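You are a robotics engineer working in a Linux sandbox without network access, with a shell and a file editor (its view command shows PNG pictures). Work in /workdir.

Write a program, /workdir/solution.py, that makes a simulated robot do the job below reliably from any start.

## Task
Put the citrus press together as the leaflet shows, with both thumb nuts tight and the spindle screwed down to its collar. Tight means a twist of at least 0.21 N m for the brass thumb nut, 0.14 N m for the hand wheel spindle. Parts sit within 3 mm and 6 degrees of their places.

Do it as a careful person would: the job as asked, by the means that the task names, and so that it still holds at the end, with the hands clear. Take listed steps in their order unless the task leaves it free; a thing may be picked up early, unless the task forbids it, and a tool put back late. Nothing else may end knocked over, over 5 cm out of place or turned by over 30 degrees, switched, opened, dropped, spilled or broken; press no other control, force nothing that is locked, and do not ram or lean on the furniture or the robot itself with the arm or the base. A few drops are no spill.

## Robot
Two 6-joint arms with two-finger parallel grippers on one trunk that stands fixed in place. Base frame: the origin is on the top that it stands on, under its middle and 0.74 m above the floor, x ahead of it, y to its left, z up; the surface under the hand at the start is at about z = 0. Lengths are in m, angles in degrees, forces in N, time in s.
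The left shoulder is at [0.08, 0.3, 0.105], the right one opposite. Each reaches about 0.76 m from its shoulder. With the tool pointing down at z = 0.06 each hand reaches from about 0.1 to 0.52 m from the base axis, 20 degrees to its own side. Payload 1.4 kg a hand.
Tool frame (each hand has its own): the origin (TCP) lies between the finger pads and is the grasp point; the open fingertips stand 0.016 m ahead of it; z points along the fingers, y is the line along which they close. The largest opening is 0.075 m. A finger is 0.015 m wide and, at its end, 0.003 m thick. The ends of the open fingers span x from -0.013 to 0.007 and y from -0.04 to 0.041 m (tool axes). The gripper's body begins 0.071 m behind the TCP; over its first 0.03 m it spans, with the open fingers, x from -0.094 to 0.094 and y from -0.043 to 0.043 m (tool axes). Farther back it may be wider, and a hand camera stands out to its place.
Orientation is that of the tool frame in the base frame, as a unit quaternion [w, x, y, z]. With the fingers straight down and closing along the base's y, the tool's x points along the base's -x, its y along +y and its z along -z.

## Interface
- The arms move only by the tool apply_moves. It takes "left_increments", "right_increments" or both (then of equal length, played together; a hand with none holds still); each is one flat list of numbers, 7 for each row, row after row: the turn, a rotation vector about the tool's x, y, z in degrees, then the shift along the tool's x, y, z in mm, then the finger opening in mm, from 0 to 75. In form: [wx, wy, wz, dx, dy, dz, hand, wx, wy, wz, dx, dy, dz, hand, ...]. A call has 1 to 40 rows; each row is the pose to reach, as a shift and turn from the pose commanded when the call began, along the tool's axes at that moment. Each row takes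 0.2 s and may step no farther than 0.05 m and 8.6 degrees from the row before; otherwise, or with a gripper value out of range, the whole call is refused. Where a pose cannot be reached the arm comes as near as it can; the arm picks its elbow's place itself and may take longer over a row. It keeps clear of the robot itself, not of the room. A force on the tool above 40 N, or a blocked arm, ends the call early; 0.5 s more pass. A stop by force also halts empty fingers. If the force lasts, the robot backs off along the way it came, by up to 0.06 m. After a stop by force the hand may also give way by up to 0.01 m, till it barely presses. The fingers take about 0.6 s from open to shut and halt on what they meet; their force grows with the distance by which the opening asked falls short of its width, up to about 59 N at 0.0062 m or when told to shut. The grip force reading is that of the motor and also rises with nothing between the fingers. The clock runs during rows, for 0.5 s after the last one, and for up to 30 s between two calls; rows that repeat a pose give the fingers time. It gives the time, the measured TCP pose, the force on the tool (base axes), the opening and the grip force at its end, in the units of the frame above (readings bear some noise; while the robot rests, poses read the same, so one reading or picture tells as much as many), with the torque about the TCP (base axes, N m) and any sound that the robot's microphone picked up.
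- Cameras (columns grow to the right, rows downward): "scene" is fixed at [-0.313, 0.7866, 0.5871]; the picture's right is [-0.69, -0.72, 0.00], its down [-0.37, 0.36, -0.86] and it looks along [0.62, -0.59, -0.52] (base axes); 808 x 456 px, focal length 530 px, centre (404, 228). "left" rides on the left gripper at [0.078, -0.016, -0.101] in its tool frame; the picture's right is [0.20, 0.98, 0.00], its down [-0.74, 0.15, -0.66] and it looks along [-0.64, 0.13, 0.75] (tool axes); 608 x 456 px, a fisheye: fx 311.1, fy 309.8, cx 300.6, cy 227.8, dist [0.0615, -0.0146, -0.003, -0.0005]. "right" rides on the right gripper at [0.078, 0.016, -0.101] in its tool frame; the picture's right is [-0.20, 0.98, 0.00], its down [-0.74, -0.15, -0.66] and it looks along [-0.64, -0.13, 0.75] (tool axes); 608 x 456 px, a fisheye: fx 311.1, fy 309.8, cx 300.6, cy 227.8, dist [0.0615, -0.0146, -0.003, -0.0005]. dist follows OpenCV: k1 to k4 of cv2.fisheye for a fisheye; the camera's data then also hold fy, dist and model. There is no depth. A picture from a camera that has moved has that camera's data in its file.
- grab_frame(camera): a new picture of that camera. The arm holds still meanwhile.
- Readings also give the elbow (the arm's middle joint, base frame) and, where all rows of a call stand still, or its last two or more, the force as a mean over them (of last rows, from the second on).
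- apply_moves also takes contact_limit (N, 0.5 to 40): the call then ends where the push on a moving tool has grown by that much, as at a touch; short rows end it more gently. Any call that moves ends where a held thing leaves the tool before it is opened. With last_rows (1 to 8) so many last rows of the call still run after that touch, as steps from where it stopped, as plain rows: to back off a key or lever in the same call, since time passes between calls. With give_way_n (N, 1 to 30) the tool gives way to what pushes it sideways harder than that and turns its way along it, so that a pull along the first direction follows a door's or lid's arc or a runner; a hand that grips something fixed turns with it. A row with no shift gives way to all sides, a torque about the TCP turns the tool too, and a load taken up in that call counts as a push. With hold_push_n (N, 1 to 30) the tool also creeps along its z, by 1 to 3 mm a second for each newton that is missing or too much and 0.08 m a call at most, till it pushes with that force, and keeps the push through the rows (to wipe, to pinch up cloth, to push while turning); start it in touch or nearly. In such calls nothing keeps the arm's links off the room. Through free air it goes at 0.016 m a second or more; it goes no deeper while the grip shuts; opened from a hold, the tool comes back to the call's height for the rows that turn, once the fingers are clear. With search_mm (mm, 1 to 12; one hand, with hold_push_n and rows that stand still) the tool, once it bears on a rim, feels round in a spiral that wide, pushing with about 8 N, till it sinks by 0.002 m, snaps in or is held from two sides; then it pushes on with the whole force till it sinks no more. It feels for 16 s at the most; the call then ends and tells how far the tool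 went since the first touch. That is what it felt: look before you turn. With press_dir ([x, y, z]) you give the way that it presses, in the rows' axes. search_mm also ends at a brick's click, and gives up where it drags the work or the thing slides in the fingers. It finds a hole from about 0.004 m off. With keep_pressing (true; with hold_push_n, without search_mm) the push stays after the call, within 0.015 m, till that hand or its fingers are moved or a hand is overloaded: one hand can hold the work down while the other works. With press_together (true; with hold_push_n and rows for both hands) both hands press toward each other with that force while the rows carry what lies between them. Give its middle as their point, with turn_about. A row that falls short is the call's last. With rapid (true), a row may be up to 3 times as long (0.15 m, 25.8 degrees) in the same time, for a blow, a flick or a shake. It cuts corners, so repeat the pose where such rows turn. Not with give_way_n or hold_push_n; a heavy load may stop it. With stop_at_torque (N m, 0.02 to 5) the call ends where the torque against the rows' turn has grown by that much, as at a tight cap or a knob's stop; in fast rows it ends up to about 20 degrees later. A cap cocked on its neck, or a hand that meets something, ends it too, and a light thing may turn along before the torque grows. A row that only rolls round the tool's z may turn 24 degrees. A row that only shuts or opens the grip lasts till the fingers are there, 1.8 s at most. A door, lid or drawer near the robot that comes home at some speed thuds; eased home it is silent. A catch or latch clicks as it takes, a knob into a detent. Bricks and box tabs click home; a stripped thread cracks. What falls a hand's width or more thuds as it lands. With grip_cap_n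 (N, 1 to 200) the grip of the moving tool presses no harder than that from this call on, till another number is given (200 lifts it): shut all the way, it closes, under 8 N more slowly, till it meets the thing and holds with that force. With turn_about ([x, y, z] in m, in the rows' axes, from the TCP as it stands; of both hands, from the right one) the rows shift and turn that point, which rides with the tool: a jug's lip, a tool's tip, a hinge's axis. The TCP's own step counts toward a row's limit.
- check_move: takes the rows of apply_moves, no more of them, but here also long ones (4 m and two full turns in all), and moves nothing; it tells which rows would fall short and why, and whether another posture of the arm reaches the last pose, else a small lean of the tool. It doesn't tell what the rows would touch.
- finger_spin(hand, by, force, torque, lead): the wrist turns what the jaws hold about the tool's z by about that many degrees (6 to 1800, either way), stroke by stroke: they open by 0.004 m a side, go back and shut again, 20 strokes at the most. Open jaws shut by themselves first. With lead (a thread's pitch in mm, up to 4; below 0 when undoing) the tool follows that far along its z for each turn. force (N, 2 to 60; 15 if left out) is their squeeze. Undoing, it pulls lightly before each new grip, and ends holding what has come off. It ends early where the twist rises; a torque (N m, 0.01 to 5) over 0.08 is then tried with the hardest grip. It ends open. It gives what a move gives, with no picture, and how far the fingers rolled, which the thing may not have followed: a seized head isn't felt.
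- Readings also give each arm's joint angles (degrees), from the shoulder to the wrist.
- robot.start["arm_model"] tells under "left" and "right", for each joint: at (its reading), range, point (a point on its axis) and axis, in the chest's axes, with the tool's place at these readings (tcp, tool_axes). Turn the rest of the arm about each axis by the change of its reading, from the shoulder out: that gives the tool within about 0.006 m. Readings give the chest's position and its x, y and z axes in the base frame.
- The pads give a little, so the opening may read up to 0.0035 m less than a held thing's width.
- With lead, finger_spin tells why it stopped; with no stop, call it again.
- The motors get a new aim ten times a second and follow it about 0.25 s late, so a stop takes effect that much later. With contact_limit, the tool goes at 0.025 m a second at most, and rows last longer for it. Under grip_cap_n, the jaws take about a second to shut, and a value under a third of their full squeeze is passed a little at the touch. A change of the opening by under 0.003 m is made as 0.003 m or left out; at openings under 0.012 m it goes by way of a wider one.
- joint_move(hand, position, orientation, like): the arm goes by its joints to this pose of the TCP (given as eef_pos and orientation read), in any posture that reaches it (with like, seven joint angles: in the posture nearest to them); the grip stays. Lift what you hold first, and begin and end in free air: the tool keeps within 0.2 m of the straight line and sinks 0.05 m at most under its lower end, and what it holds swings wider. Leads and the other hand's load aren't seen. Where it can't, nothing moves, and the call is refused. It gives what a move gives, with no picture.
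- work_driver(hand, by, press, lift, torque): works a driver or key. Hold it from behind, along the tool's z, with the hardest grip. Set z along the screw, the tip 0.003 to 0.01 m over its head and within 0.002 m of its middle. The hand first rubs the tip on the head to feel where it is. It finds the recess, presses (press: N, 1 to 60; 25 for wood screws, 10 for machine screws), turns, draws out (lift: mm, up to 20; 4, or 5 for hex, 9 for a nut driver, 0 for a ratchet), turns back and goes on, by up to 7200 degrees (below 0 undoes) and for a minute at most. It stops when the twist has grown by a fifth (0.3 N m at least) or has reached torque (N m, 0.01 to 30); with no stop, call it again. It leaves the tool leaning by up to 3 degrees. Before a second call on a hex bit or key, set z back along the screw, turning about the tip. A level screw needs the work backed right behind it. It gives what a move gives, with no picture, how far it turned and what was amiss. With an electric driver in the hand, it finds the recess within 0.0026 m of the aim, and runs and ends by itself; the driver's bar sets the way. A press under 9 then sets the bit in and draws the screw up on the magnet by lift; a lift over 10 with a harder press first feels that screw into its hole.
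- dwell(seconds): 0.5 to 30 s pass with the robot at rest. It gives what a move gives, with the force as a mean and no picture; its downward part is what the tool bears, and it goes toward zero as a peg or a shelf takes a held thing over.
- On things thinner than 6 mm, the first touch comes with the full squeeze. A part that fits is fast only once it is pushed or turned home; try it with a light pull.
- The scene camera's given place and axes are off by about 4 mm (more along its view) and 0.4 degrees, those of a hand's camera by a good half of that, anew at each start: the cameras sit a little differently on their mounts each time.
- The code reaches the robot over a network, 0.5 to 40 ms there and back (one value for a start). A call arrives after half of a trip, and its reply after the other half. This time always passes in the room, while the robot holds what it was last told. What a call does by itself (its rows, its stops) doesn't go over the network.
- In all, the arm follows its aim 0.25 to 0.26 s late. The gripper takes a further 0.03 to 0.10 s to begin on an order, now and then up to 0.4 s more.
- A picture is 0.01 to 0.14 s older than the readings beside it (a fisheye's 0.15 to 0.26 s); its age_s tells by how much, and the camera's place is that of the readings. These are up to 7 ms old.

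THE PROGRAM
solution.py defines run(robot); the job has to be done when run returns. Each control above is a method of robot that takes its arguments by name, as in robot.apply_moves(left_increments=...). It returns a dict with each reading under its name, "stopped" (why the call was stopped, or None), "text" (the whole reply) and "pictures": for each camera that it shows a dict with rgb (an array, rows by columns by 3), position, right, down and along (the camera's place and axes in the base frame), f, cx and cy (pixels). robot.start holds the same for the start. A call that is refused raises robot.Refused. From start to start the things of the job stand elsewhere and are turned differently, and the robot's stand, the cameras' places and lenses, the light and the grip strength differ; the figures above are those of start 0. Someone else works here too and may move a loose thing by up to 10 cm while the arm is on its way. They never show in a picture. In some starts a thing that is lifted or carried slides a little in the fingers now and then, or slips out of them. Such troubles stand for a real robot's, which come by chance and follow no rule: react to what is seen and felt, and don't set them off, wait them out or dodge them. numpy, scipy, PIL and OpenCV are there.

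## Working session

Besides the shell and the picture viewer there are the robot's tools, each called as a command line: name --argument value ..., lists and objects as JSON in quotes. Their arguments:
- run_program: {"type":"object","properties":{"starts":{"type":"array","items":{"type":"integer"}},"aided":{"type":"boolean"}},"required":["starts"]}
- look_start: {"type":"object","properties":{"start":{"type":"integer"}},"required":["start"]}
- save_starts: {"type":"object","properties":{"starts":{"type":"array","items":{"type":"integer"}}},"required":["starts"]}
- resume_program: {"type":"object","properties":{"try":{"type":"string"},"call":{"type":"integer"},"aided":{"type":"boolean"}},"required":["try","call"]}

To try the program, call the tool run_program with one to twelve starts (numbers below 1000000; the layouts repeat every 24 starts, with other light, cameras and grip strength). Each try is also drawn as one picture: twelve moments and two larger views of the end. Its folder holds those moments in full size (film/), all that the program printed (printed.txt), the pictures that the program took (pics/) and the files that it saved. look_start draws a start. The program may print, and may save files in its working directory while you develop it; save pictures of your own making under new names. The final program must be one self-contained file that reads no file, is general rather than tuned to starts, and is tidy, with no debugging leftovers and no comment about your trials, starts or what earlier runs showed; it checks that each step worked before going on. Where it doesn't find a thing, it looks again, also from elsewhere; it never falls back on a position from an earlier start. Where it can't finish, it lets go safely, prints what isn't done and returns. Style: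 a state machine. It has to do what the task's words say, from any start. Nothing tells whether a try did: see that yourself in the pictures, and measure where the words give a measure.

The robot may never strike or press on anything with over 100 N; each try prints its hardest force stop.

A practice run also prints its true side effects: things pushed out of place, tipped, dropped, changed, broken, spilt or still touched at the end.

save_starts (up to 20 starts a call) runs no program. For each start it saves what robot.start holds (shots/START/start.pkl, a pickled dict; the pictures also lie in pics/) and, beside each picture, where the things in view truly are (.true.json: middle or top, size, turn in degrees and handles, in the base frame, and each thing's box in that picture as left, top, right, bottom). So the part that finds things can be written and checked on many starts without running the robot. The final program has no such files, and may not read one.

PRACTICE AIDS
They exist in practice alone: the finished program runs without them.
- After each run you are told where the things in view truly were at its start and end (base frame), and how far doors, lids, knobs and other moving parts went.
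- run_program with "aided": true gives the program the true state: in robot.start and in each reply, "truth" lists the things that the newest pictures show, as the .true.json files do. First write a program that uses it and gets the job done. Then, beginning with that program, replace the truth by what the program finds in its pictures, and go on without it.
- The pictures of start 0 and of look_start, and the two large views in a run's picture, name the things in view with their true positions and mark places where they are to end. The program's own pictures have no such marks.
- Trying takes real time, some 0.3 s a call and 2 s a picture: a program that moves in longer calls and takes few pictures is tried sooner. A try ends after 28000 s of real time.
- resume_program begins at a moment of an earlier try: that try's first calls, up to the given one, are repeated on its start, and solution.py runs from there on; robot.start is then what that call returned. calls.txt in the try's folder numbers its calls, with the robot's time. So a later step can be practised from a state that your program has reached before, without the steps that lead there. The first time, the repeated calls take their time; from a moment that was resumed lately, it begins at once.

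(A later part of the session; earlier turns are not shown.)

```bash
cd /workdir && cat src/60_planner.py
```

```text
# ---------------------------------------------------------------------------------------------
# Planning: clearance, routes, grasps and viewpoints
# ---------------------------------------------------------------------------------------------
ROOMY = 30.0  # more clearance than this is no better
# On its way a hand keeps clear of the height of what has not been found yet, or may have been moved.
TALLEST, SLEEVE_TOPS, CRUISE = 265.0, 100.0, 48.0
LIFT = 72.0  # a part is lifted and lowered straight by this much
SWING_ROOM = 12.0  # the fingers open this much wider to swing back round a threaded part
JOINT_COST = np.array([1.3, 1.3, 1.3, 0.8, 0.7, 0.6])
HIGH = np.array([0, -40, 93, 69, 0, 0], float)  # drawn in, above everything on the table


@dataclass(eq=False)
class Place:
    """A pose at which a part is taken or set down, and from how far above it goes straight there."""
    world: np.ndarray
    rise: float = LIFT
    threaded: bool = False


def ball_gaps(centres, radii, other_centres, other_radii):
    squares = (centres ** 2).sum(-1)[..., :, None] + (other_centres ** 2).sum(-1)[..., None, :]
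    squares -= 2 * centres @ np.swapaxes(other_centres, -1, -2)
    return (np.sqrt(np.abs(squares)) - radii[:, None] - other_radii).min((-1, -2))


def gape(width):
    """How wide the fingers open round a part."""
    return min(max(width + 9, 17), OPEN)


def load_balls(thing, pose):
    """Balls along the rims and flanks of a thing that lies at that pose in the tool."""
    points, _ = thing.kind.shape.edges(np.array([500.0, 0, 0]), 11)
    points = points[np.unique(np.round(points / 9), axis=0, return_index=True)[1]]
    return np.c_[carry(pose, points), np.full(len(points), 2)]


class Planner:
    def __init__(self, scene):
        self.scene, self.floor = scene, TALLEST

    def clearance(self, arm, q, opening, load=(), ignore=(), floor=None, alone=False):
        """The least gap (mm) that the arm has in each posture.

        With a floor, the hand has to keep above that height; without, the fingertips and the load
        may go down to the table. With `alone` the other arm is left out.
        """
        centres, radii = arm.balls(np.nan_to_num(q), opening, load)
        count, fingers = len(load), 2 * len(FINGER_BALLS)
        hand = count + fingers + len(arm.hand_balls)
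        gaps = centres[..., 2] - radii - (floor or 0)
        gaps[:, -len(LINK_BALLS[1]):] = ROOMY
        if floor is None:
            gaps[:, :count] = ROOMY
            gaps[:, count:count + fingers] += np.tile(np.clip(FINGER_BALLS[:, 2] + 25, 0, ROOMY), 2)
        to_wall = (self.scene.walls[:, 3] - centres @ self.scene.walls[:, :3].T).min(-1) - radii
        gaps = np.minimum(gaps, np.minimum(to_wall, 6 + 14 * to_wall / SILL))
        things = [thing for thing in self.scene.known() if thing not in ignore and thing.holder is not arm]
        for index, (shape, pose) in enumerate(self.scene.fixtures + [(thing.kind.shape, thing.world()) for thing in things]):
            near = length(centres - carry(pose, [shape.middle])[0]) < shape.size + radii + ROOMY
            if index < len(self.scene.fixtures):
                near[:, -len(LINK_BALLS[1]):] = False
            if near.any():
                gap = shape.gap(carry(inverse(pose), centres[near])) - np.broadcast_to(radii, near.shape)[near]
                gaps[near] = np.minimum(gaps[near], np.where(gap < 45 - radii[near.nonzero()[1]], gap, ROOMY))
        upper = slice(-len(LINK_BALLS[1]) - 2, None)
        least = np.minimum(gaps.min(1), ball_gaps(centres[:, :hand], radii[:hand], centres[:, upper], radii[upper]))
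        if not alone:
            other = self.scene.other(arm)
            other_centres, other_radii = other.balls(other.q, other.opening)
            least = np.minimum(least, ball_gaps(centres, radii, other_centres[0], other_radii) - 10)
        return np.where(np.atleast_1d(arm.leeway(q)) > 0, np.minimum(least, ROOMY), -ROOMY)

    def route(self, arm, goal):
        """Postures that lead to the goal on straight joint moves: a lazily checked road map."""
        load = load_balls(arm.load, arm.load.pose) if arm.load else ()
        ends = np.array([np.clip(arm.q, *(arm.limits + arm.calibration[ZERO, None] + [3, -3]).T), goal])

        def room(q):
            return self.clearance(arm, q, arm.opening, load, floor=self.floor)

        end_room = room(ends)

        def passable(a, b):
            q = np.linspace(a, b, int(np.abs((b - a) * JOINT_COST).max() / 2) + 2)
            from_ends = np.abs((q[:, None] - ends) * JOINT_COST).max(2)
            return (room(q) >= np.minimum((end_room - 2 + np.maximum(from_ends - 4, 0) / 2).min(1), 20)).all()

        if passable(*ends):
            return [goal]
        high = np.array([HIGH + [end[0], 0, 0, 0, 0, 0] for end in ends])
        nodes = [ends] + [ends + share * (high - ends) for share in (0.25, 0.5, 1)]
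        nodes += [arm.solve(shift(z=rise) @ arm.tool(ends)) for rise in (40, 90, 150)]
        nodes += [ends - [0, back, 0, 0, 0, 0] for back in (12, 25)]
        for count in (30, 100, 200):
            between = RANDOM.uniform(size=(count, 1))
            lifted = RANDOM.uniform(size=(count, 1))
            nodes.append((1 - lifted) * (ends[0] + between * (ends[1] - ends[0])) + lifted * (high[0] + between * (high[1] - high[0]))
                         + RANDOM.normal(size=(count, 6)) * np.sqrt(count) * [1.5, 2, 2, 2, 2, 3])
            stops = np.vstack(nodes)
            stops = np.vstack([ends, stops[2:][room(stops[2:]) > 15]])
            cost = length((stops[:, None] - stops) * JOINT_COST) + 15
            checked = set()
            for _ in range(150):
                distance, before = dijkstra(cost, indices=1, return_predecessors=True)
                if distance[0] > 5000:
                    break
                path = [0]
                while path[-1] != 1:
                    path.append(before[path[-1]])
                for a, b in zip(path, path[1:]):
                    if (a, b) not in checked and not passable(stops[a], stops[b]):
                        cost[a, b] = cost[b, a] = 1e4
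                        break
                    checked.add((a, b))
                else:
                    return list(stops[path[1:]])
        raise Setback(f'the {arm.name} arm finds no free way')

    def viewpoint(self, arm, points, distances=(150, 260), avoid=(), elevations=(25, 85), subjects=(), unlike=()):
        """A posture from which the arm's camera sees the points well, across the directions to avoid."""
        scene, middle, count = self.scene, np.mean(points, 0), 1500
        distance = RANDOM.uniform(*distances, count)
        toward = heading(middle - arm.foot[:3, 3]) + RANDOM.uniform(-110, 110, count)
        sight = pointing(toward, 90 - RANDOM.uniform(*elevations, count))
        ahead = turn(Y, RANDOM.uniform(10, 34, count)) @ turn(X, RANDOM.uniform(-18, 18, count))
        tools = sight @ turn(Z, RANDOM.uniform(-40, 40, count)) @ ahead
        eyes = middle - distance[:, None] * sight[:, :3, Z]
        tools[:, :3, 3] = eyes - tools[:, :3, :3] @ arm.mount[:3, 3]
        q = arm.solve(tools)
        worth = -distance / 150 - length(np.nan_to_num(q - arm.q) * JOINT_COST) / 300
        for direction in avoid:
            worth += 2 * np.minimum(length(np.cross(sight[:, :3, Z], unit(direction))), 0.85)
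        if len(unlike):
            worth += length(np.nan_to_num(q[:, None] - unlike)).min(1) / 20
        chosen = np.flatnonzero(arm.leeway(q) > 4)
        chosen = chosen[np.argsort(-worth[chosen])[:250]]
        if len(chosen):
            chosen = chosen[self.clearance(arm, q[chosen], arm.opening, floor=self.floor) > 18][:40]
        screens = [thing for thing in scene.known() if thing not in subjects]
        for index in chosen:
            view = View(arm, scene.other(arm), q=q[index])
            shown = view.lens.covers(view.lens.pixels(carry(inverse(view.camera()), points)))
            hidden = (~shown | scene.hidden(view, points, screens)).mean()
            worth[index] -= 4 * hidden + 10 * (hidden > 0.7)
        chosen = chosen[worth[chosen] > -8]
        return q[chosen[worth[chosen].argmax()]] if len(chosen) else None

    def sight_lines(self, view, points):
        """How well a view shows each of some points on the table."""
        camera = view.camera()
        worth = sight_worth(view.lens, camera, points)
        shown = worth > 0
        worth[shown] *= ~self.scene.hidden(view, points[shown], self.scene.known())
        return worth

    def vantage(self, arm, points, wanted):
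        """The posture that shows the most of the wanted points on the table."""
        q = RANDOM.uniform((-125, -55, 25, 10, -75, -112), (125, 50, 135, 85, 75, 112), (6000, 6))
        q = q[(arm.leeway(q) > 4) & (arm.tool(q)[:, Z, 3] > self.floor + 30)][:2500]
        q = q[self.clearance(arm, q, arm.opening, floor=self.floor) > 20][:250]
        if not len(q):
            return None
        some = RANDOM.choice(len(points), 250, p=wanted / wanted.sum())
        cameras = arm.tool(q) @ arm.mount
        worth = sight_worth(arm.lens, cameras, points[some])
        shown, inside = worth > 0, carry(inverse(cameras), points[some])
        for shape, pose in hand_shapes(inverse(arm.mount), arm.opening):
            worth[shown] *= ~shape.hides(np.linalg.inv(pose)[:3, 3], carry(np.linalg.inv(pose), inside[shown]))
        effort = 1 + length((q - arm.q) * JOINT_COST) / 500
        best = np.argsort(-worth.sum(1) / effort)[:10]
        gains = np.array([self.sight_lines(View(arm, self.scene.other(arm), q=q[i]), points) @ wanted for i in best])
        return q[best[(gains / effort[best]).argmax()]]

    # --- taking and placing ---

    def ease(self, arm, tools, rise, opening, thing):
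        """How easily the arm can work at each tool pose, and straight above it; below zero if it cannot."""
        heights = np.linspace(0, rise, int(rise / 35) + 2)
        q = arm.solve(shift(z=heights[:, None]) @ tools)
        leeway = arm.leeway(q).min(0)
        room, reachable = np.zeros(len(tools)), leeway > 1
        if reachable.any():
            gaps = self.clearance(arm, q[:, reachable].reshape(-1, 6), opening, ignore=[thing], alone=True)
            room[reachable] = gaps.reshape(len(heights), -1).min(0)
        return np.where(reachable & (room > 1.5), 10 + 14 * np.tanh(room / 12) + 7 * np.tanh(leeway / 6), -1)

    def lane(self, arm, tool, opening, thing=None, hold=None):
        """Tool poses on a straight way from a tight place to a roomy one; None if there is none."""
        load = load_balls(thing, inverse(hold)) if thing else ()
        ways = np.vstack([pointing(np.arange(0, 360, 15), tilt)[:, :3, Z] for tilt in (90, 125)] + [(0, 0, 1)])
        ways = np.vstack([ways, tool[:3, X], -tool[:3, X], -tool[:3, Z]])
        ways = ways[ways[:, Z] > -0.3]

        def room(tools):
            return self.clearance(arm, arm.solve(tools), opening, load, [thing], self.floor, alone=True)

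        first = room(tool[None])[0]
        least = np.full(len(ways), ROOMY)
        for distance in np.arange(0, 200, 12):
            tools = pose_of(np.eye(3), distance * ways) @ tool
            gaps = room(tools)
            least = np.minimum(least, gaps if distance else ROOMY)
            if (gaps[least >= least.max() - 3] > 19).any():
                return [tools[np.argmax(np.where(gaps > 19, least + gaps / 100, -ROOMY))]] if distance else []
            keep = least > min(first - 1.5, 4)
            ways, least = ways[keep], least[keep]
            if not len(ways):
                break
        return None

    def options(self, arm, thing, world, rise, holds):
        """For each hold the tool poses (by the part's turns) that have the part at `world`, and their ease."""
        tools = world @ thing.kind.turns() @ np.array([hold.tool for hold in holds])[:, None]
        ease = np.full(tools.shape[:2], -1.0)
        for width in {hold.width for hold in holds}:
            some = [hold.width == width for hold in holds]
            ease[some] = self.ease(arm, tools[some].reshape(-1, 4, 4), rise, gape(width), thing).reshape(sum(some), -1)
        slant = np.degrees(np.arcsin(np.abs(tools[..., Z, Y])))
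        return tools, np.where(ease > 0, ease - slant / 2, ease)

    def swings(self, arm, thing, seat, rise, holds):
        """As `options`, but with how many degrees the hand can swing the part clockwise from each pose."""
        holds = [Hold(hold.tool, hold.width + SWING_ROOM, 0) for hold in holds]
        tools, ease = self.options(arm, thing, seat, rise, holds)
        free = (ease > 0) & (self.options(arm, thing, shift(z=6) @ seat, 0, holds)[1] > 21)
        runs = np.cumprod([np.roll(free, steps, 1) for steps in range(22)], 0).sum(0)
        return tools, 7.5 * (runs - 1)

    def placings(self, arm, thing, goal, holds):
        """The options at a goal; on a thread, the easier the farther the hand can swing."""
        if not goal.threaded:
            return self.options(arm, thing, goal.world, goal.rise, holds)
        tools, spans = self.swings(arm, thing, goal.world, goal.rise, holds)
        return tools, np.where(spans > 20, 14 + np.minimum(spans, 100) / 7 + spans / 200, -1)

    def access(self, arm, thing, hold, tools, ease, rise):
        """The best of the tool poses for a hold that has a lane: its index and the lane, or None."""
        for index in np.argsort(-ease)[:6]:
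            if ease[index] > 0:
                lane = self.lane(arm, shift(z=rise) @ tools[index], gape(hold.width), thing, hold.tool)
                if lane is not None:
                    return index, lane
        return None

    def transfer(self, thing, start, goal, shunned=()):
        """The best arm and hold to take a thing from one place to another, with their worth; or None."""
        holds, choices = thing.kind.holds, []
        for arm in self.scene.arms:
            taking = self.options(arm, thing, start.world, start.rise, holds)
            able = np.flatnonzero(taking[1].max(1) > 0)
            if len(able):
                for i, tools, ease in zip(able, *self.placings(arm, thing, goal, [holds[i] for i in able])):
                    worth = min(taking[1][i].max(), ease.max()) + 0.3 * ease.max() - holds[i].drawback
                    if ease.max() > 0:
                        worth -= 3 * shunned.count((arm, holds[i]))
                        choices.append((worth, arm, holds[i], (taking[0][i], taking[1][i], start.rise), (tools, ease, goal.rise)))
        for worth, arm, hold, *ends in sorted(choices, key=lambda choice: -choice[0])[:10]:
            if all(self.access(arm, thing, hold, *end) for end in ends):
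                return worth, arm, hold
        return None

    def spots(self, thing):
        """Free places where a thing can be set down."""
        kind, (board,) = thing.kind, self.scene.all(BOARD)
        others = [other for other in self.scene.known() if other is not thing]
        solids = self.scene.fixtures + [(other.kind.shape, other.world()) for other in others]
        points = load_balls(thing, shift())[:, :3]
        for _ in range(300):
            spot = shift(RANDOM.uniform(100, 520), RANDOM.uniform(-400, 400)) @ turn(Z, RANDOM.uniform(0, 360))
            spot = spot @ kind.rests[0]
            if min(shape.gap(carry(inverse(pose) @ spot, points)).min() for shape, pose in solids) > 22:
                yield Place(spot)
        if kind in PERCHES and board.pose is not None:
            yield from map(Place, board.world() @ PERCHES[kind] @ turn(Z, np.arange(25, 160, 13) if kind.period else [0]))

    def stopover(self, thing, start, goal):
        """The best spot by way of which a thing gets to its goal in two transfers, with its worth; or None."""
        found = []
        for spot in self.spots(thing):
            if len(found) >= 5 and max(option[0] for option in found) > 29 - len(found):
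                break
            second = self.transfer(thing, spot, goal)
            first = second and self.transfer(thing, start, spot)
            if first:
                found.append((min(first[0], second[0]), spot))
        return max(found, key=lambda option: option[0], default=None)

    def best_swing(self, thing, goal, shunned):
        """The arm, hold and turn from which a threaded part is turned best, and by how much; or None."""
        holds, choices = thing.kind.holds, []
        for arm in self.scene.arms:
            for hold, tools, spans in zip(holds, *self.swings(arm, thing, goal.world, goal.rise, holds)):
                worth = spans.max() - 12 * hold.drawback - 30 * shunned.count((arm, hold))
                choices.append((worth, arm, hold, tools, spans))
        for _, arm, hold, tools, spans in sorted(choices, key=lambda choice: -choice[0])[:8]:
            if spans.max() > 20 and self.access(arm, thing, hold, tools, spans - spans.max() + 20, goal.rise):
                return arm, hold, tools, spans
        return None
```

```bash
cd /workdir && cat src/70_rig.py src/80_lookout.py
```

```text
# ---------------------------------------------------------------------------------------------
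# Moving and looking
# ---------------------------------------------------------------------------------------------
MAX_ROWS = 40


def row_lengths(tools):
    """The steps between tool poses, as shares of the longest row that is used."""
    steps = twist_of(inverse(tools[:-1]) @ tools[1:])
    return np.maximum(length(steps[:, :3]) / 7.5, length(steps[:, 3:]) / 42)


def easing(count):
    """Shares of a way for about so many rows, with a gentle end."""
    shares = np.arange(1, count + 1) / count
    return np.r_[shares[:-1], 1 - 0.4 / count, 1 - 0.12 / count, 1] if count > 1 else shares


class Rig:
    def __init__(self, robot, scene, planner):
        self.robot, self.scene, self.planner = robot, scene, planner

    def play(self, arm, aims, grip=None, **options):
        """Send rows of joint aims (as the robot reckons them), with one opening for all or one for each.

        Returns why they were cut short, if they were.
        """
        grips = np.broadcast_to(arm.grip if grip is None else np.clip(grip, 0, OPEN), len(aims))
        aims = np.vstack([arm.aim, aims])
        pieces = np.ceil(row_lengths(arm.drawn_tool(aims)) / 1.11).clip(1).astype(int)
        aims = np.vstack([np.linspace(a, b, count + 1)[1:] for a, b, count in zip(aims, aims[1:], pieces)])
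        grips, arm.grip = np.repeat(grips, pieces), float(grips[-1])
        for first in range(0, len(aims), MAX_ROWS):
            batch = aims[first:first + MAX_ROWS]
            rows = twist_of(inverse(arm.drawn_tool(arm.aim)) @ arm.drawn_tool(batch))
            rows = np.c_[rows, grips[first:first + MAX_ROWS]]
            try:
                reply = self.robot.apply_moves(**{arm.name + '_increments': rows.round(4).ravel().tolist()}, **options)
            except self.robot.Refused as refusal:
                raise Setback(f'the move was refused ({refusal})') from None
            for each in self.scene.arms:
                each.take(reply)
            self.scene.moved(arm, arm.read)
            cut = reply['stopped'] or next((key for key in reply if 'out of reach' in key), None)
            arm.aim = arm.read.copy() if cut else batch[-1]
            if cut:
                return cut
        return None

    def must_play(self, arm, aims, grip=None, **options):
        cut = self.play(arm, aims, grip, **options)
        if cut:
            raise Setback(f'the {arm.name} arm was stopped ({cut})')

    def follow(self, arm, stops, grip=None):
        """Go through postures on straight joint moves, easing in and out of each."""
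        aims, here = [], arm.aim
        for stop in stops:
            line = np.linspace(here, arm.reading_for(stop) + arm.leads.mean(0), 60)
            steps = np.maximum(row_lengths(arm.drawn_tool(line)), np.abs(line[1] - line[0]).max() / 9) + 1e-6
            covered = np.r_[0, np.cumsum(steps)]
            count = int(np.ceil(covered[-1] + 1.2))
            speeds = np.minimum(1, 0.4 * np.minimum(np.arange(count) + 1, count - np.arange(count)))
            shares = np.interp(np.cumsum(speeds) / speeds.sum() * covered[-1], covered, np.linspace(0, 1, len(line)))
            aims.append(here + shares[:, None] * (line[-1] - here))
            here = line[-1]
        self.must_play(arm, np.vstack(aims + [here]), grip)

    def travel(self, arm, goal, grip=None):
        self.follow(arm, self.planner.route(arm, goal), grip)

    def rise(self, arm):
        """Lift a hand straight up out of whatever is round it, tilting it no more than it must."""
        tool, stops = arm.tool(), []
        out = turn(Z, heading(tool[:3, 3] - arm.foot[:3, 3]))
        tools = out @ turn(Y, -np.arange(0.0, 50)) @ inverse(out) @ tool
        for height in np.arange(tool[Z, 3] + 25, TALLEST + 65, 25):
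            tools[:, :3, 3] = [*tool[:2, 3], height]
            q = arm.solve(tools)
            stops.append(q[np.argmax(arm.leeway(q) > 2)])
        self.must_play(arm, arm.reading_for(np.array(stops)))
        self.follow(arm, [HIGH + [arm.q[0], 0, 0, 0, 0, 0]])

    def park(self, arm):
        """Draw an arm in, high up and turned a little outward."""
        parked = HIGH + [35 * arm.side, 0, 0, 0, 0, 0]
        if np.abs(arm.q - parked).max() > 8:
            self.travel(arm, parked)

    def slide(self, arm, tools, pace=10.0, **manner):
        """Move the tool on straight lines through poses, by `pace` mm a row; the manner is that of `lead`."""
        path = [arm.tool()]
        for index, tool in enumerate(tools):
            start, way = path[-1], twist_of(inverse(path[-1]) @ tool)
            count = int(np.ceil(max(length(way[3:]) / pace, length(way[:3]) / min(0.7 * pace, 7), 0.1)))
            shares = easing(count) if index == len(tools) - 1 else np.arange(1, count + 1) / count
            path += list(start @ twisted(shares[:, None] * way))
        return self.lead(arm, np.array(path[1:]), **manner)

    def lead(self, arm, tools, push=None, grip=None, relax=True, **options):
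        """Go through tool poses, one a row, with each joint aimed ahead by its friction.

        A new opening is taken up before the move. With a push (N, downward) the tool is taken to
        touch something; without, the joints' leads are corrected by how well they arrive.
        """
        q = arm.solve(tools)
        if (arm.leeway(q) < -1.5).any():
            raise Setback(f'the {arm.name} arm cannot reach there')
        reads, middle = np.vstack([arm.read, arm.reading_for(q)]), arm.leads.mean(0)
        reached, ways = arm.read, [np.zeros(6)]
        for read in reads[1:]:
            moving = np.abs(read - reached) > 0.035
            ways.append(np.where(moving, np.sign(read - reached), ways[-1]))
            reached = np.where(moving, read, reached)
        aims = reads[1:] + middle + np.array(ways[1:]) * (arm.leads[1] - middle)
        aims = np.vstack([aims, aims[-1], reads[-1] + middle if relax else aims[-1]])
        if push:
            aims += push * arm.yielding(q[-1]) * np.minimum(np.arange(1, len(aims) + 1) / 3, 1)[:, None]
        if grip is not None:
            aims = np.vstack([np.tile(arm.read + middle, (3, 1)), aims])
            grip = np.r_[arm.grip, np.full(len(aims) - 1, grip)]
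        cut = self.play(arm, np.clip(aims, *(arm.limits + [-1.5, 1.5]).T), grip, **options)
        if push is None and not cut:
            change = np.clip(0.7 * (reads[-1] - arm.read), -0.3, 0.3) * np.abs(ways[-1])
            arm.leads += change * (0.6 + 0.4 * ways[-1] * [[-1], [1]])
            middle, half = arm.leads.mean(0), np.clip((arm.leads[1] - arm.leads[0]) / 2, 0.4 * FRICTION, 1.8 * FRICTION)
            arm.leads = np.clip(middle, -2.5, 2.5) + half * [[-1], [1]]
        return cut

    def glide(self, arm, tools, pace=14.0, **manner):
        """Slide, where nothing should stop the arm."""
        cut = self.slide(arm, tools, pace, **manner) if len(tools) else None
        if cut:
            raise Setback(f'the {arm.name} arm was stopped ({cut})')

    def settle(self, arm, tool, points, tolerance):
        """Nudge the tool till some points (in its axes) are where that pose has them, above all sideways."""
        for nudges in range(5):
            miss = length((carry(arm.tool(), points) - carry(tool, points)) * [1, 1, 0.4]).max()
            if miss < tolerance * (1 + 0.15 * nudges):
                break
            self.glide(arm, [tool], 5)

    def shut(self, arm, force):
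        self.must_play(arm, [arm.aim] * 3, 0, grip_cap_n=force)

    def open(self, arm, opening):
        """Take the strain off the arm, then open the fingers."""
        self.must_play(arm, [arm.read + arm.leads.mean(0)] * 4, [arm.grip, arm.grip, opening, opening])

    def look(self, arm):
        picture = self.robot.grab_frame(camera=arm.name)['pictures'][arm.name]
        return View(arm, self.scene.other(arm), picture['rgb'])


class Lookout:
    """Finds things on the table, with both hands' cameras."""

    def __init__(self, scene, planner, rig):
        self.scene, self.planner, self.rig = scene, planner, rig
        xy = np.stack(np.meshgrid(np.arange(-190, 800, 35), np.arange(-700, 740, 35)), -1).reshape(-1, 2)
        self.points = np.c_[xy, np.full(len(xy), 12.0)]
        self.begin()

    def begin(self, near=None):
        """Start a new search with no pictures, above all round a place."""
        self.views, self.near = [], near

    def wanted(self):
        """How much a further picture of each point of the table is wanted."""
        scene, points = self.scene, self.points
        reach = np.min([length(points - arm.foot[:3, 3]) for arm in scene.arms], 0)
        wanted = np.clip((720 - reach) / 120, 0, 1) * scene.free(points[:, :2])
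        if self.near is None:
            wanted *= 0.25 + np.exp(-(length((points - [320, 50, 0]) * [1, 0.65, 0]) / 350) ** 2)
        else:
            wanted *= 0.03 + np.exp(-(length((points - self.near)[:, :2]) / 130) ** 2)
        return wanted * np.exp(-sum(self.planner.sight_lines(view, points) for view in self.views) / 0.6)

    def sweep(self, arms, count):
        """Take so many pictures with each arm."""
        for arm in arms:
            self.rig.park(self.scene.other(arm))
            wanted = self.wanted()
            for _ in range(count):
                q = self.planner.vantage(arm, self.points, wanted)
                if q is not None and self.visit(arm, q):
                    wanted *= np.exp(-self.planner.sight_lines(self.views[-1], self.points) / 0.6)

    def go(self, arm, q):
        """Take an arm to a viewpoint, if there is a way."""
        try:
            stops = self.planner.route(arm, q)
        except Setback:
            return False
        self.rig.follow(arm, stops, OPEN)
        return True

    def visit(self, arm, q):
        arrived = self.go(arm, q)
        if arrived:
            self.views.append(self.rig.look(arm))
        return arrived

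    def study_base(self, arms, count):
        """Calibrate the arms by pictures of the base, from postures unlike those so far."""
        base = self.scene.base
        for arm in arms:
            self.rig.park(self.scene.other(arm))
            for _ in range(count):
                points = carry(base.world(), [(x, y, z) for x in (-80, 80) for y, z in ((-55, 16), (55, 16), (0, 130))])
                so_far = np.array([view.read for view in self.views if view.arm is arm] or [arm.read])
                q = self.planner.viewpoint(arm, points, (270, 430), elevations=(30, 80), subjects=[base], unlike=so_far)
                if q is not None and self.visit(arm, q):
                    self.scene.calibrate(self.views[-1:])

    def missing(self):
        return [thing for thing in self.scene.things if thing.pose is None]

    def recognise(self):
        """Look for the missing things in the pictures so far."""
        scene = self.scene
        overhead = Overhead(scene, self.views)
        board, = scene.all(BOARD)
        for thing in self.missing():
            if thing.kind is SLEEVE and board.pose is not None:
                pegs = [peg for peg in board.world() @ PEGS if all(
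                    length(other.world()[:3, 3] - peg[:3, 3]) > 20 for other in scene.known() if other.kind is SLEEVE)]
                if scene.try_out(thing, [(0.2, peg, [1, 1, 0.02, 2, 2, 0.5]) for peg in pegs], self.views):
                    continue
            scene.detect(thing, overhead)
```

```bash
cd /workdir && cat src/90_job.py
```

```text
# ---------------------------------------------------------------------------------------------
# The job
# ---------------------------------------------------------------------------------------------
GRIP_FORCE = 45
PAD_FRICTION = 1.0
ENTRY = 7.0  # a part is lined up this far above where it has to find its way in
SETBACKS = 8  # so many things may go wrong in one step


@dataclass(eq=False)
class Errand:
    """One arm taking one part from its place to its seat or, if a spot is given, to that spot."""
    thing: Thing
    arm: Arm
    hold: Hold
    start: Place = None
    spot: Place = None
    turned: np.ndarray = None  # the turn about its own z with which the part is taken or set down
    span: float = 0.0  # how far the hand can swing it clockwise from there
    width: float = 0.0  # the opening with which it is held
    clear: float = 0.0  # the height to which it has to be lifted straight to be free
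    watched: bool = False  # the other hand's camera looks on
    attempts: int = 0


class Job:
    """Each state is a method that returns the next state, or None at the end."""

    def __init__(self, robot):
        self.scene = Scene(robot.start)
        self.planner = Planner(self.scene)
        self.rig = Rig(robot, self.scene, self.planner)
        self.lookout = Lookout(self.scene, self.planner, self.rig)
        self.steps, self.errand, self.shunned, self.setbacks = list(STEPS), None, [], 0

    def run(self, state):
        while state:
            try:
                state = self.enter(state)
            except Setback as setback:
                print(f'{state.__name__}: {setback}')
                self.setbacks += 1
                state = self.recover if self.setbacks < SETBACKS else self.give_up if state != self.give_up else None

    def enter(self, state):
        return state()

    # --- getting to know the table ---

    def get_up(self):
        for arm in self.scene.arms:
            self.rig.rise(arm)
        return self.find_base

    def find_base(self):
        scene, lookout = self.scene, self.lookout
        for _ in range(4):
            known = len(lookout.views)
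            lookout.sweep(scene.arms, 4)
            if scene.base.pose is not None:
                scene.calibrate(lookout.views[known:])
            elif not scene.detect_base(lookout.views):
                continue
            if scene.detect_wall(Overhead(scene, lookout.views)):
                self.planner.floor = SLEEVE_TOPS
                lookout.study_base(scene.arms[::-1], 3)
                return self.find_parts
        raise Setback('the base or the leaflet is not to be seen')

    def find_parts(self):
        scene, lookout = self.scene, self.lookout
        for _ in range(4):
            lookout.sweep(scene.arms, 3)
            lookout.recognise()
            if not lookout.missing():
                break
        self.planner.floor = CRUISE
        return self.choose

    def search(self):
        """Look for the part that is needed next, from new places each time."""
        scene, lookout = self.scene, self.lookout
        arms = sorted(scene.arms, key=lambda arm: length(arm.tool()[:3, 3] - lookout.near))
        for attempt in range(6):
            lookout.sweep([arms[attempt % 2]], 3)
            lookout.recognise()
            if not lookout.missing() or attempt and self.candidates():
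                return self.choose
        raise Setback(f'the {self.steps[0].kind.name} is not to be found')

    def candidates(self):
        """The parts that could be used for the next step."""
        return [thing for thing in self.scene.known() if thing.kind is self.steps[0].kind and not thing.fitted]

    def lose(self, thing):
        print(f'The {thing.name} is not where it was.')
        self.lookout.begin(thing.world()[:3, 3])
        thing.pose = thing.holder = self.errand = None
        return self.search

    # --- taking a part ---

    def seat(self):
        step = self.steps[0]
        return Place(self.scene.base.world() @ step.seat, step.narrows[0] + ENTRY - step.seat[Z, 3], step.twist > 0)

    def goal(self):
        return self.errand.spot or self.seat()

    def place_of(self, thing):
        """Where a thing is; one that is in the press comes out the way it went in."""
        world, seat = thing.world(), self.seat()
        return Place(world, max(seat.rise - (world - seat.world)[Z, 3], 10) if thing.holder else LIFT)

    def choose(self):
        """Plan the next errand."""
        self.errand = None
        if not self.steps:
            return self.finish
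        planner, seat, things = self.planner, self.seat(), self.candidates()
        things = [thing for thing in things if thing.holder] or things
        if not things:
            self.lookout.begin(seat.world[:3, 3])
            return self.search
        if seat.threaded and things[0].holder:
            self.errand = Errand(things[0], None, None)
            return self.take_up
        plans = [(planner.transfer(thing, self.place_of(thing), seat, self.shunned), thing, None) for thing in things]
        worth = max((plan[0] for plan, *_ in plans if plan), default=0)
        if worth < 22:
            for thing in things:
                stopover = planner.stopover(thing, self.place_of(thing), seat)
                plan = stopover and planner.transfer(thing, self.place_of(thing), stopover[1], self.shunned)
                if plan:
                    plans.append(((stopover[0] - 4, *plan[1:]), thing, stopover[1]))
        plans = [plan for plan in plans if plan[0]]
        if not plans:
            raise Setback(f'no way is found to take the {things[0].name} to its place')
        (_, arm, hold), thing, spot = max(plans, key=lambda plan: plan[0][0])
        self.errand = Errand(thing, arm, hold, self.place_of(thing), spot)
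        return self.reach

    def approach(self, hold, tools, ease, rise):
        """Take the hand to above the easiest of the tool poses. Returns its index."""
        errand, rig = self.errand, self.rig
        arm, thing = errand.arm, errand.thing
        access = self.planner.access(arm, thing, hold, tools, ease, rise)
        if not access:
            raise Setback(f'the hand has no room for the {thing.name}')
        index, lane = access
        way = lane + [shift(z=rise) @ tools[index]]
        rig.park(self.scene.other(arm))
        rig.travel(arm, arm.solve(way[0]), None if arm.load else gape(hold.width))
        rig.glide(arm, way[1:])
        errand.turned = thing.kind.turns()[index]
        return index

    def observe(self, arm, thing, spread, frame=None):
        """Take a picture to find a thing that may have shifted, and measure the rest. Returns as `refit`."""
        scene, view = self.scene, self.rig.look(arm)
        found = scene.refit(view, thing, spread, frame)
        scene.measure(view, [other for other in scene.known() if other is not thing])
        return found

    def reach(self):
        """Put the open fingers round the part, and see that it is still there."""
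        errand, rig = self.errand, self.rig
        arm, thing, rise = errand.arm, errand.thing, errand.start.rise
        (tools,), (ease,) = self.planner.options(arm, thing, thing.world(), rise, [errand.hold])
        self.approach(errand.hold, tools, ease, rise)
        turnable = bool(thing.kind.period) or thing.world()[Z, Z] < 0.99
        for height in (rise, 0):
            if self.observe(arm, thing, [0, 0, 6 * turnable, 8, 8, 0]) is False:
                rig.glide(arm, [shift(z=rise - height) @ arm.tool()])
                return self.lose(thing)
            tool = thing.world() @ errand.turned @ errand.hold.tool
            if height:
                rig.settle(arm, shift(z=rise) @ tool, [(0, 0, 0)], 2.5)
                rig.glide(arm, [tool])
        rig.settle(arm, tool, [(0, 0, 10)], 1.2)
        return self.grasp

    def grasp(self):
        errand, rig, scene = self.errand, self.rig, self.scene
        arm, thing, hold = errand.arm, errand.thing, errand.hold
        rig.shut(arm, GRIP_FORCE)
        dbg('  gripped', thing.name, round(arm.opening, 1), 'of', hold.width, arm.squeeze)
        if not max(hold.width - 5, 1) < arm.opening < hold.width + 3:
            raise Setback(f'the fingers have not closed on the {thing.name} as they should')
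        tool, world = arm.tool(), thing.world()
        aside = carry(inverse(tool) @ world @ errand.turned, [hold.tool[:3, 3]])[0, Y]
        scene.put(thing, tool @ shift(y=-aside) @ inverse(tool) @ world, arm, [1.5, 2, 1.5, 1, 0.4, 1], tool @ shift(z=9))
        arm.load, errand.width, errand.clear = thing, arm.opening, world[Z, 3] + errand.start.rise
        rig.glide(arm, [shift(z=rise) @ tool for rise in (errand.start.rise / 3, errand.start.rise)], 8)
        self.see_load()
        return self.deliver

    def holding(self):
        """Whether the part is still in the hand; if so, it is measured there."""
        errand = self.errand
        arm, thing = errand.arm, errand.thing
        if arm.opening < max(errand.width - 8, 1):
            return False
        return self.observe(arm, thing, [1.5, 9, 1.5, 4, 0.4, 4], arm.tool() @ shift(z=9)) is not False

    def see_load(self):
        if not self.holding():
            raise Setback(f'the {self.errand.thing.name} is not in the hand')

    # --- setting it down ---

    def present_hold(self):
        return Hold(inverse(self.errand.thing.pose), self.errand.hold.width, 0)

    def tool_for(self, height):
        """The tool pose that has the part so high above its goal."""
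        errand = self.errand
        return shift(z=height) @ self.goal().world @ errand.turned @ inverse(errand.thing.pose)

    def height(self):
        """How far the part is above its goal."""
        return (self.errand.thing.world() - self.goal().world)[Z, 3]

    def key_points(self):
        """The points of the part, in its own axes, that must be in line."""
        return [(POST, 0, 0), (-POST, 0, 0)] if self.errand.thing.kind.period else [(0, 0, 0)]

    def deliver(self):
        errand, goal, hold = self.errand, self.goal(), self.present_hold()
        errand.clear = 0
        (tools,), (ease,) = self.planner.placings(errand.arm, errand.thing, goal, [hold])
        index = self.approach(hold, tools, ease, goal.rise)
        errand.clear = goal.world[Z, 3] + goal.rise
        if goal.threaded:
            errand.span = self.planner.swings(errand.arm, errand.thing, goal.world, goal.rise, [hold])[1][0, index]
        return self.line_up

    def watch(self, points):
        """Have the free hand's camera look at some points, across the line of sight of the working one's."""
        arm, subjects = self.errand.arm, [self.errand.thing, self.scene.base]
        watcher = self.scene.other(arm)
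        sight = np.mean(points, 0) - (arm.tool() @ arm.mount)[:3, 3]
        for distances in ((130, 230), (230, 400)):
            q = self.planner.viewpoint(watcher, points, distances, [sight], (5, 55), subjects)
            if q is not None and self.lookout.go(watcher, q):
                return True
        return False

    def line_up(self):
        """Bring the part right over its way in, as seen by both hands' cameras."""
        errand, rig, scene = self.errand, self.rig, self.scene
        arm, thing = errand.arm, errand.thing
        rise, play = self.goal().rise, 5 if errand.spot else self.steps[0].play
        if play < 2.5 and not errand.watched:
            errand.watched = self.watch(np.vstack([carry(thing.world(), self.key_points()) + [0, 0, z] for z in (-12, 0, 12)]))
        tolerance = max(0.7, 0.35 * play)
        for rounds in range(3):
            self.see_load()
            if errand.watched:
                self.observe(scene.other(arm), thing, [0.5, 3, 0.5, 2, 0.3, 2], arm.tool() @ shift(z=9))
            points = carry(thing.pose, self.key_points())
            miss = length((carry(arm.tool(), points) - carry(self.tool_for(rise), points)) * [1, 1, 0.3]).max()
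            dbg('  miss', round(miss, 2), 'sd', np.sqrt(np.diag(scene.doubt(thing, (0, 0, 0), scene.base))).round(2))
            rig.settle(arm, self.tool_for(rise), points, tolerance)
            if miss < tolerance + 0.8 + 0.5 * rounds:
                break
        return self.lower

    def sink(self, height):
        """Lower the part to a height above its goal, jiggling it under a light push if it catches."""
        errand, rig = self.errand, self.rig
        arm, thing = errand.arm, errand.thing
        for radius in (0, 1.2, 2.2, 3.2):
            if radius:
                share = np.linspace(0, 1, 21)[1:]
                around, size = 5 * np.pi * share, radius * np.minimum(1, 3 * np.minimum(share, 1 - share))
                centre = shift(*thing.world()[:3, 3])
                swing = turn(Z, 0.6 * size * np.sin(around * 0.6) * bool(thing.kind.period))
                sway = shift(size * np.cos(around), size * np.sin(around)) @ centre @ swing @ inverse(centre)
                rig.glide(arm, sway @ self.tool_for(self.height()), 3, push=2 + radius / 2)
            if not radius or self.height() > height + 2:
                rig.glide(arm, [self.tool_for(height)], 3 if self.height() - height < 30 else 8, push=1)
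            dbg('  sink', height, 'radius', radius, '->', round(self.height(), 2), (thing.world() - self.goal().world)[:2, 3])
            if self.height() < height + 2:
                return
        raise Setback(f'the {thing.name} does not go down')

    def lower(self):
        """Lower the part through each of its narrows, and then onto its seat or its thread."""
        errand, step = self.errand, self.steps[0]
        if not errand.spot:
            for narrow in step.narrows:
                if narrow - step.seat[Z, 3] > 9:
                    self.sink(narrow - step.seat[Z, 3] - 5)
            if step.twist:
                return self.start_thread
        if errand.spot or step.play > 2.5:  # it is not centred by its seat
            if self.height() > 12:
                self.rig.glide(errand.arm, [self.tool_for(5)], 6, push=0)
            self.see_load()
            self.rig.settle(errand.arm, self.tool_for(min(self.height(), 6)), carry(errand.thing.pose, [(0, 0, 0)]), 1)
        self.sink(0)
        return self.release

    def release(self):
        errand, rig, scene = self.errand, self.rig, self.scene
        arm, thing, goal = errand.arm, errand.thing, self.goal()
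        world = shift(z=self.height() * goal.threaded) @ goal.world @ errand.turned
        rig.open(arm, gape(errand.hold.width))
        arm.load = None
        if errand.spot:
            scene.put(thing, world, None, [0.02, 0.02, 2, 2, 2, 0.5])
        else:
            scene.put(thing, world, scene.base, [0.7, 0.7, 0.2 * bool(thing.kind.period), 0.7, 0.7, 0.7])
            scene.loosen(scene.base, [0, 0, 0.05, 0.15, 0.15, 0])
        self.withdraw(arm, thing)
        return self.choose if errand.spot else self.check

    def withdraw(self, arm, thing):
        """Take the open hand straight up off a part, and on to where it has room."""
        tool = arm.tool()
        top = carry(thing.world(), [thing.kind.shape.middle])[0, Z] + thing.kind.shape.middle[Z]
        for rise in np.arange(max(18, top + 22 - tool[Z, 3]), 0, -6):
            lifted = shift(z=rise) @ tool
            lane = self.planner.lane(arm, lifted, arm.opening) if arm.leeway(arm.solve(lifted)) > 0 else None
            if lane is not None:
                self.rig.glide(arm, [lifted] + lane, 12)
                return
        self.rig.glide(arm, [tool @ shift(z=-40)], 10)

    # --- threads ---

    def swing(self, start, end, lift=0.0, pace=8.0, **manner):
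        """Swing the hand round the thread, between two angles clockwise of where its strokes begin."""
        errand, pitch = self.errand, self.steps[0].pitch
        shares = easing(int(np.ceil(abs(end - start) / pace)))
        heights = self.height() - pitch * shares * max(end - start, 0) / 360
        heights = np.maximum(heights, 0) + lift * np.minimum(1, 5 * np.minimum(shares, 1 - shares))
        poses = shift(z=heights) @ self.seat().world @ errand.turned @ turn(Z, -start - shares * (end - start))
        return self.rig.lead(errand.arm, poses @ (inverse(errand.thing.pose) if errand.arm.load else errand.hold.tool), **manner)

    def start_thread(self):
        """Push the part onto its thread and give it a first turn."""
        errand = self.errand
        for _ in range(4):
            height = self.height()
            self.rig.glide(errand.arm, [self.tool_for(height - 1)], 3, push=3)
            dbg('  push', round(self.height(), 2))
            if self.height() > height - 1.5:
                break
        cut = self.swing(0, errand.span, pace=5, push=3)
        if cut:
            raise Setback(f'the {errand.thing.name} does not turn ({cut})')
        dbg('  started', errand.span, round(self.height(), 2))
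        return self.release

    def take_up(self):
        """Put the hand that can swing farthest round a part that sits on its thread."""
        errand, seat = self.errand, self.seat()
        plan = self.planner.best_swing(errand.thing, seat, self.shunned)
        if not plan:
            raise Setback(f'no hand can turn the {errand.thing.name}')
        errand.arm, errand.hold, tools, spans = plan
        rise = self.height() + 20
        index = self.approach(errand.hold, tools, spans - spans.max() + 20, min(rise, seat.rise))
        errand.span = spans[index]
        dbg('  swing', errand.arm.name, 'tilt %.0f' % angle_between(errand.hold.tool[:3, 2], -np.eye(3)[2]), errand.span)
        self.see_thread()
        tool = shift(z=self.height()) @ self.seat().world @ errand.turned @ errand.hold.tool
        self.rig.glide(errand.arm, [tool], 6)
        return self.screw

    def see_thread(self):
        errand = self.errand
        if self.observe(errand.arm, errand.thing, [1, 1, 0, 1, 1, 6]) is False:
            raise Setback(f'the {errand.thing.name} is not on its thread')

    def stroke(self, force, span, push=0.0):
        """Shut the fingers, swing clockwise, open them and swing back."""
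        errand, step = self.errand, self.steps[0]
        arm, thing = errand.arm, errand.thing
        cut = self.swing(0, span, push=push, grip=0, grip_cap_n=force)
        L = self.rig.robot.last
        dbg('  stroke %.1f' % self.height(), 'open %.1f' % arm.opening, arm.squeeze, L[arm.name + '_ft_torque'][2], cut or '')
        if cut or abs(arm.opening - errand.hold.width) > 6:
            raise Setback(f'the fingers have lost the {thing.name}')
        thing.pose = shift(z=-min(step.pitch * span / 360, max(self.height(), 0))) @ thing.pose
        cut = self.swing(span, 0, lift=3, grip=gape(errand.hold.width + SWING_ROOM))
        if cut:
            raise Setback(f'the {arm.name} arm was stopped ({cut})')

    def screw(self):
        """Run the part down, with a grip so light that the pads slip on it once it is tight."""
        errand, step = self.errand, self.steps[0]
        force = max(2000 * step.twist / PAD_FRICTION / errand.hold.width, 8)
        advance, stalls, push = step.pitch * errand.span / 360, 0, 2
        while stalls < 3:
            height = self.height()
            count = int(np.ceil((max(height, 0) + 0.3) / advance))
            for _ in range(min(count, 5)):
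                self.stroke(max(force, 15 * bool(push)) if count > 5 else force, errand.span, push)
            self.see_thread()
            dbg('  height %.2f' % self.height(), 'of', height - min(count, 5) * advance, tr(errand.thing.name))
            if count <= 5 and self.height() < 1:
                return self.tighten
            push = 0 if height - self.height() > 0.5 * min(count, 5) * advance else 4
            stalls = stalls + 1 if push else 0
        raise Setback(f'the {errand.thing.name} does not go down its thread')

    def tighten(self):
        errand = self.errand
        errand.thing.fitted = True
        self.withdraw(errand.arm, errand.thing)
        return self.check

    # --- checking and putting right ---

    def check(self):
        """See that the part sits as it should; if it does not, the step is done again."""
        errand, scene, step = self.errand, self.scene, self.steps[0]
        thing, spread = errand.thing, [6, 6, 1 * bool(step.kind.period), 4, 4, 6]
        found = [self.observe(arm, thing, spread) for arm in (scene.arms if errand.watched else [errand.arm])]
        if not any(found):
            points = carry(thing.world(), load_balls(thing, shift())[::3, :3])
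            q = self.planner.viewpoint(errand.arm, points, (150, 300), elevations=(15, 70), subjects=[thing])
            if q is None or not self.lookout.go(errand.arm, q) or not self.observe(errand.arm, thing, spread):
                thing.dropped, thing.fitted = True, False
                return self.lose(thing)
        off = carry(inverse(step.seat) @ thing.pose, [step.kind.shape.middle])[0] - step.kind.shape.middle
        tilt = angle_between(thing.pose[:3, Z], np.eye(3)[Z])
        dbg('  sits', off, 'tilt %.1f' % tilt, found, tr(thing.name, 0.03))
        if step.twist and not thing.fitted:
            return self.choose
        thing.fitted = length(off) < 2.7 and tilt < 5
        if not thing.fitted:
            raise Setback(f'the {thing.name} sits {length(off):.1f} mm and {tilt:.0f} degrees off')
        self.steps.pop(0)
        self.shunned, self.setbacks = [], 0
        return self.choose

    def recover(self):
        """After a setback: get the hand free, and see what has become of the part."""
        errand, rig = self.errand, self.rig
        if not self.scene.wall_found:
            return self.find_base
        if not errand or not errand.arm:
            return self.choose
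        arm, thing = errand.arm, errand.thing
        if arm.load:
            if not self.holding():
                arm.load, thing.dropped = None, True
                self.scene.put(thing, thing.world(), None, np.zeros(6))
                rig.open(arm, gape(errand.hold.width))
                self.withdraw(arm, thing)
                return self.lose(thing)
            errand.attempts += 1
            rig.glide(arm, [shift(z=max(errand.clear - thing.world()[Z, 3], 0)) @ arm.tool()], 8)
            errand.watched = False
            return self.deliver if errand.attempts < 3 else self.set_aside
        self.shunned.append((arm, errand.hold))
        self.errand = None
        rig.open(arm, max(arm.opening, gape(errand.hold.width)))
        if length(arm.tool()[:3, 3] - thing.world()[:3, 3]) < thing.kind.shape.size + 60:
            self.withdraw(arm, thing)
        return self.choose

    def set_aside(self):
        """Pick a spot on the table for a part that the hand cannot fit as it holds it."""
        errand, hold = self.errand, self.present_hold()
        self.shunned.append((errand.arm, errand.hold))
        for spot in self.planner.spots(errand.thing):
            if self.planner.placings(errand.arm, errand.thing, spot, [hold])[1].max() > 20:
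                errand.spot, errand.attempts = spot, 0
                return self.deliver
        raise Setback(f'there is no spot to set the {errand.thing.name} down')

    def finish(self):
        for arm in self.scene.arms:
            self.rig.park(arm)
        print('The press is put together.')

    def give_up(self):
        """Say what is not done, set down what is in the hand, and draw the arms in."""
        print('Not done:', ', '.join(step.kind.name for step in self.steps))
        if self.errand and self.errand.arm and self.errand.arm.load:
            state = self.set_aside
            while state != self.choose:
                state = state()
        for arm in self.scene.arms:
            self.rig.park(arm)


def run(robot):
    job = Job(robot)
    job.run(job.get_up)
```

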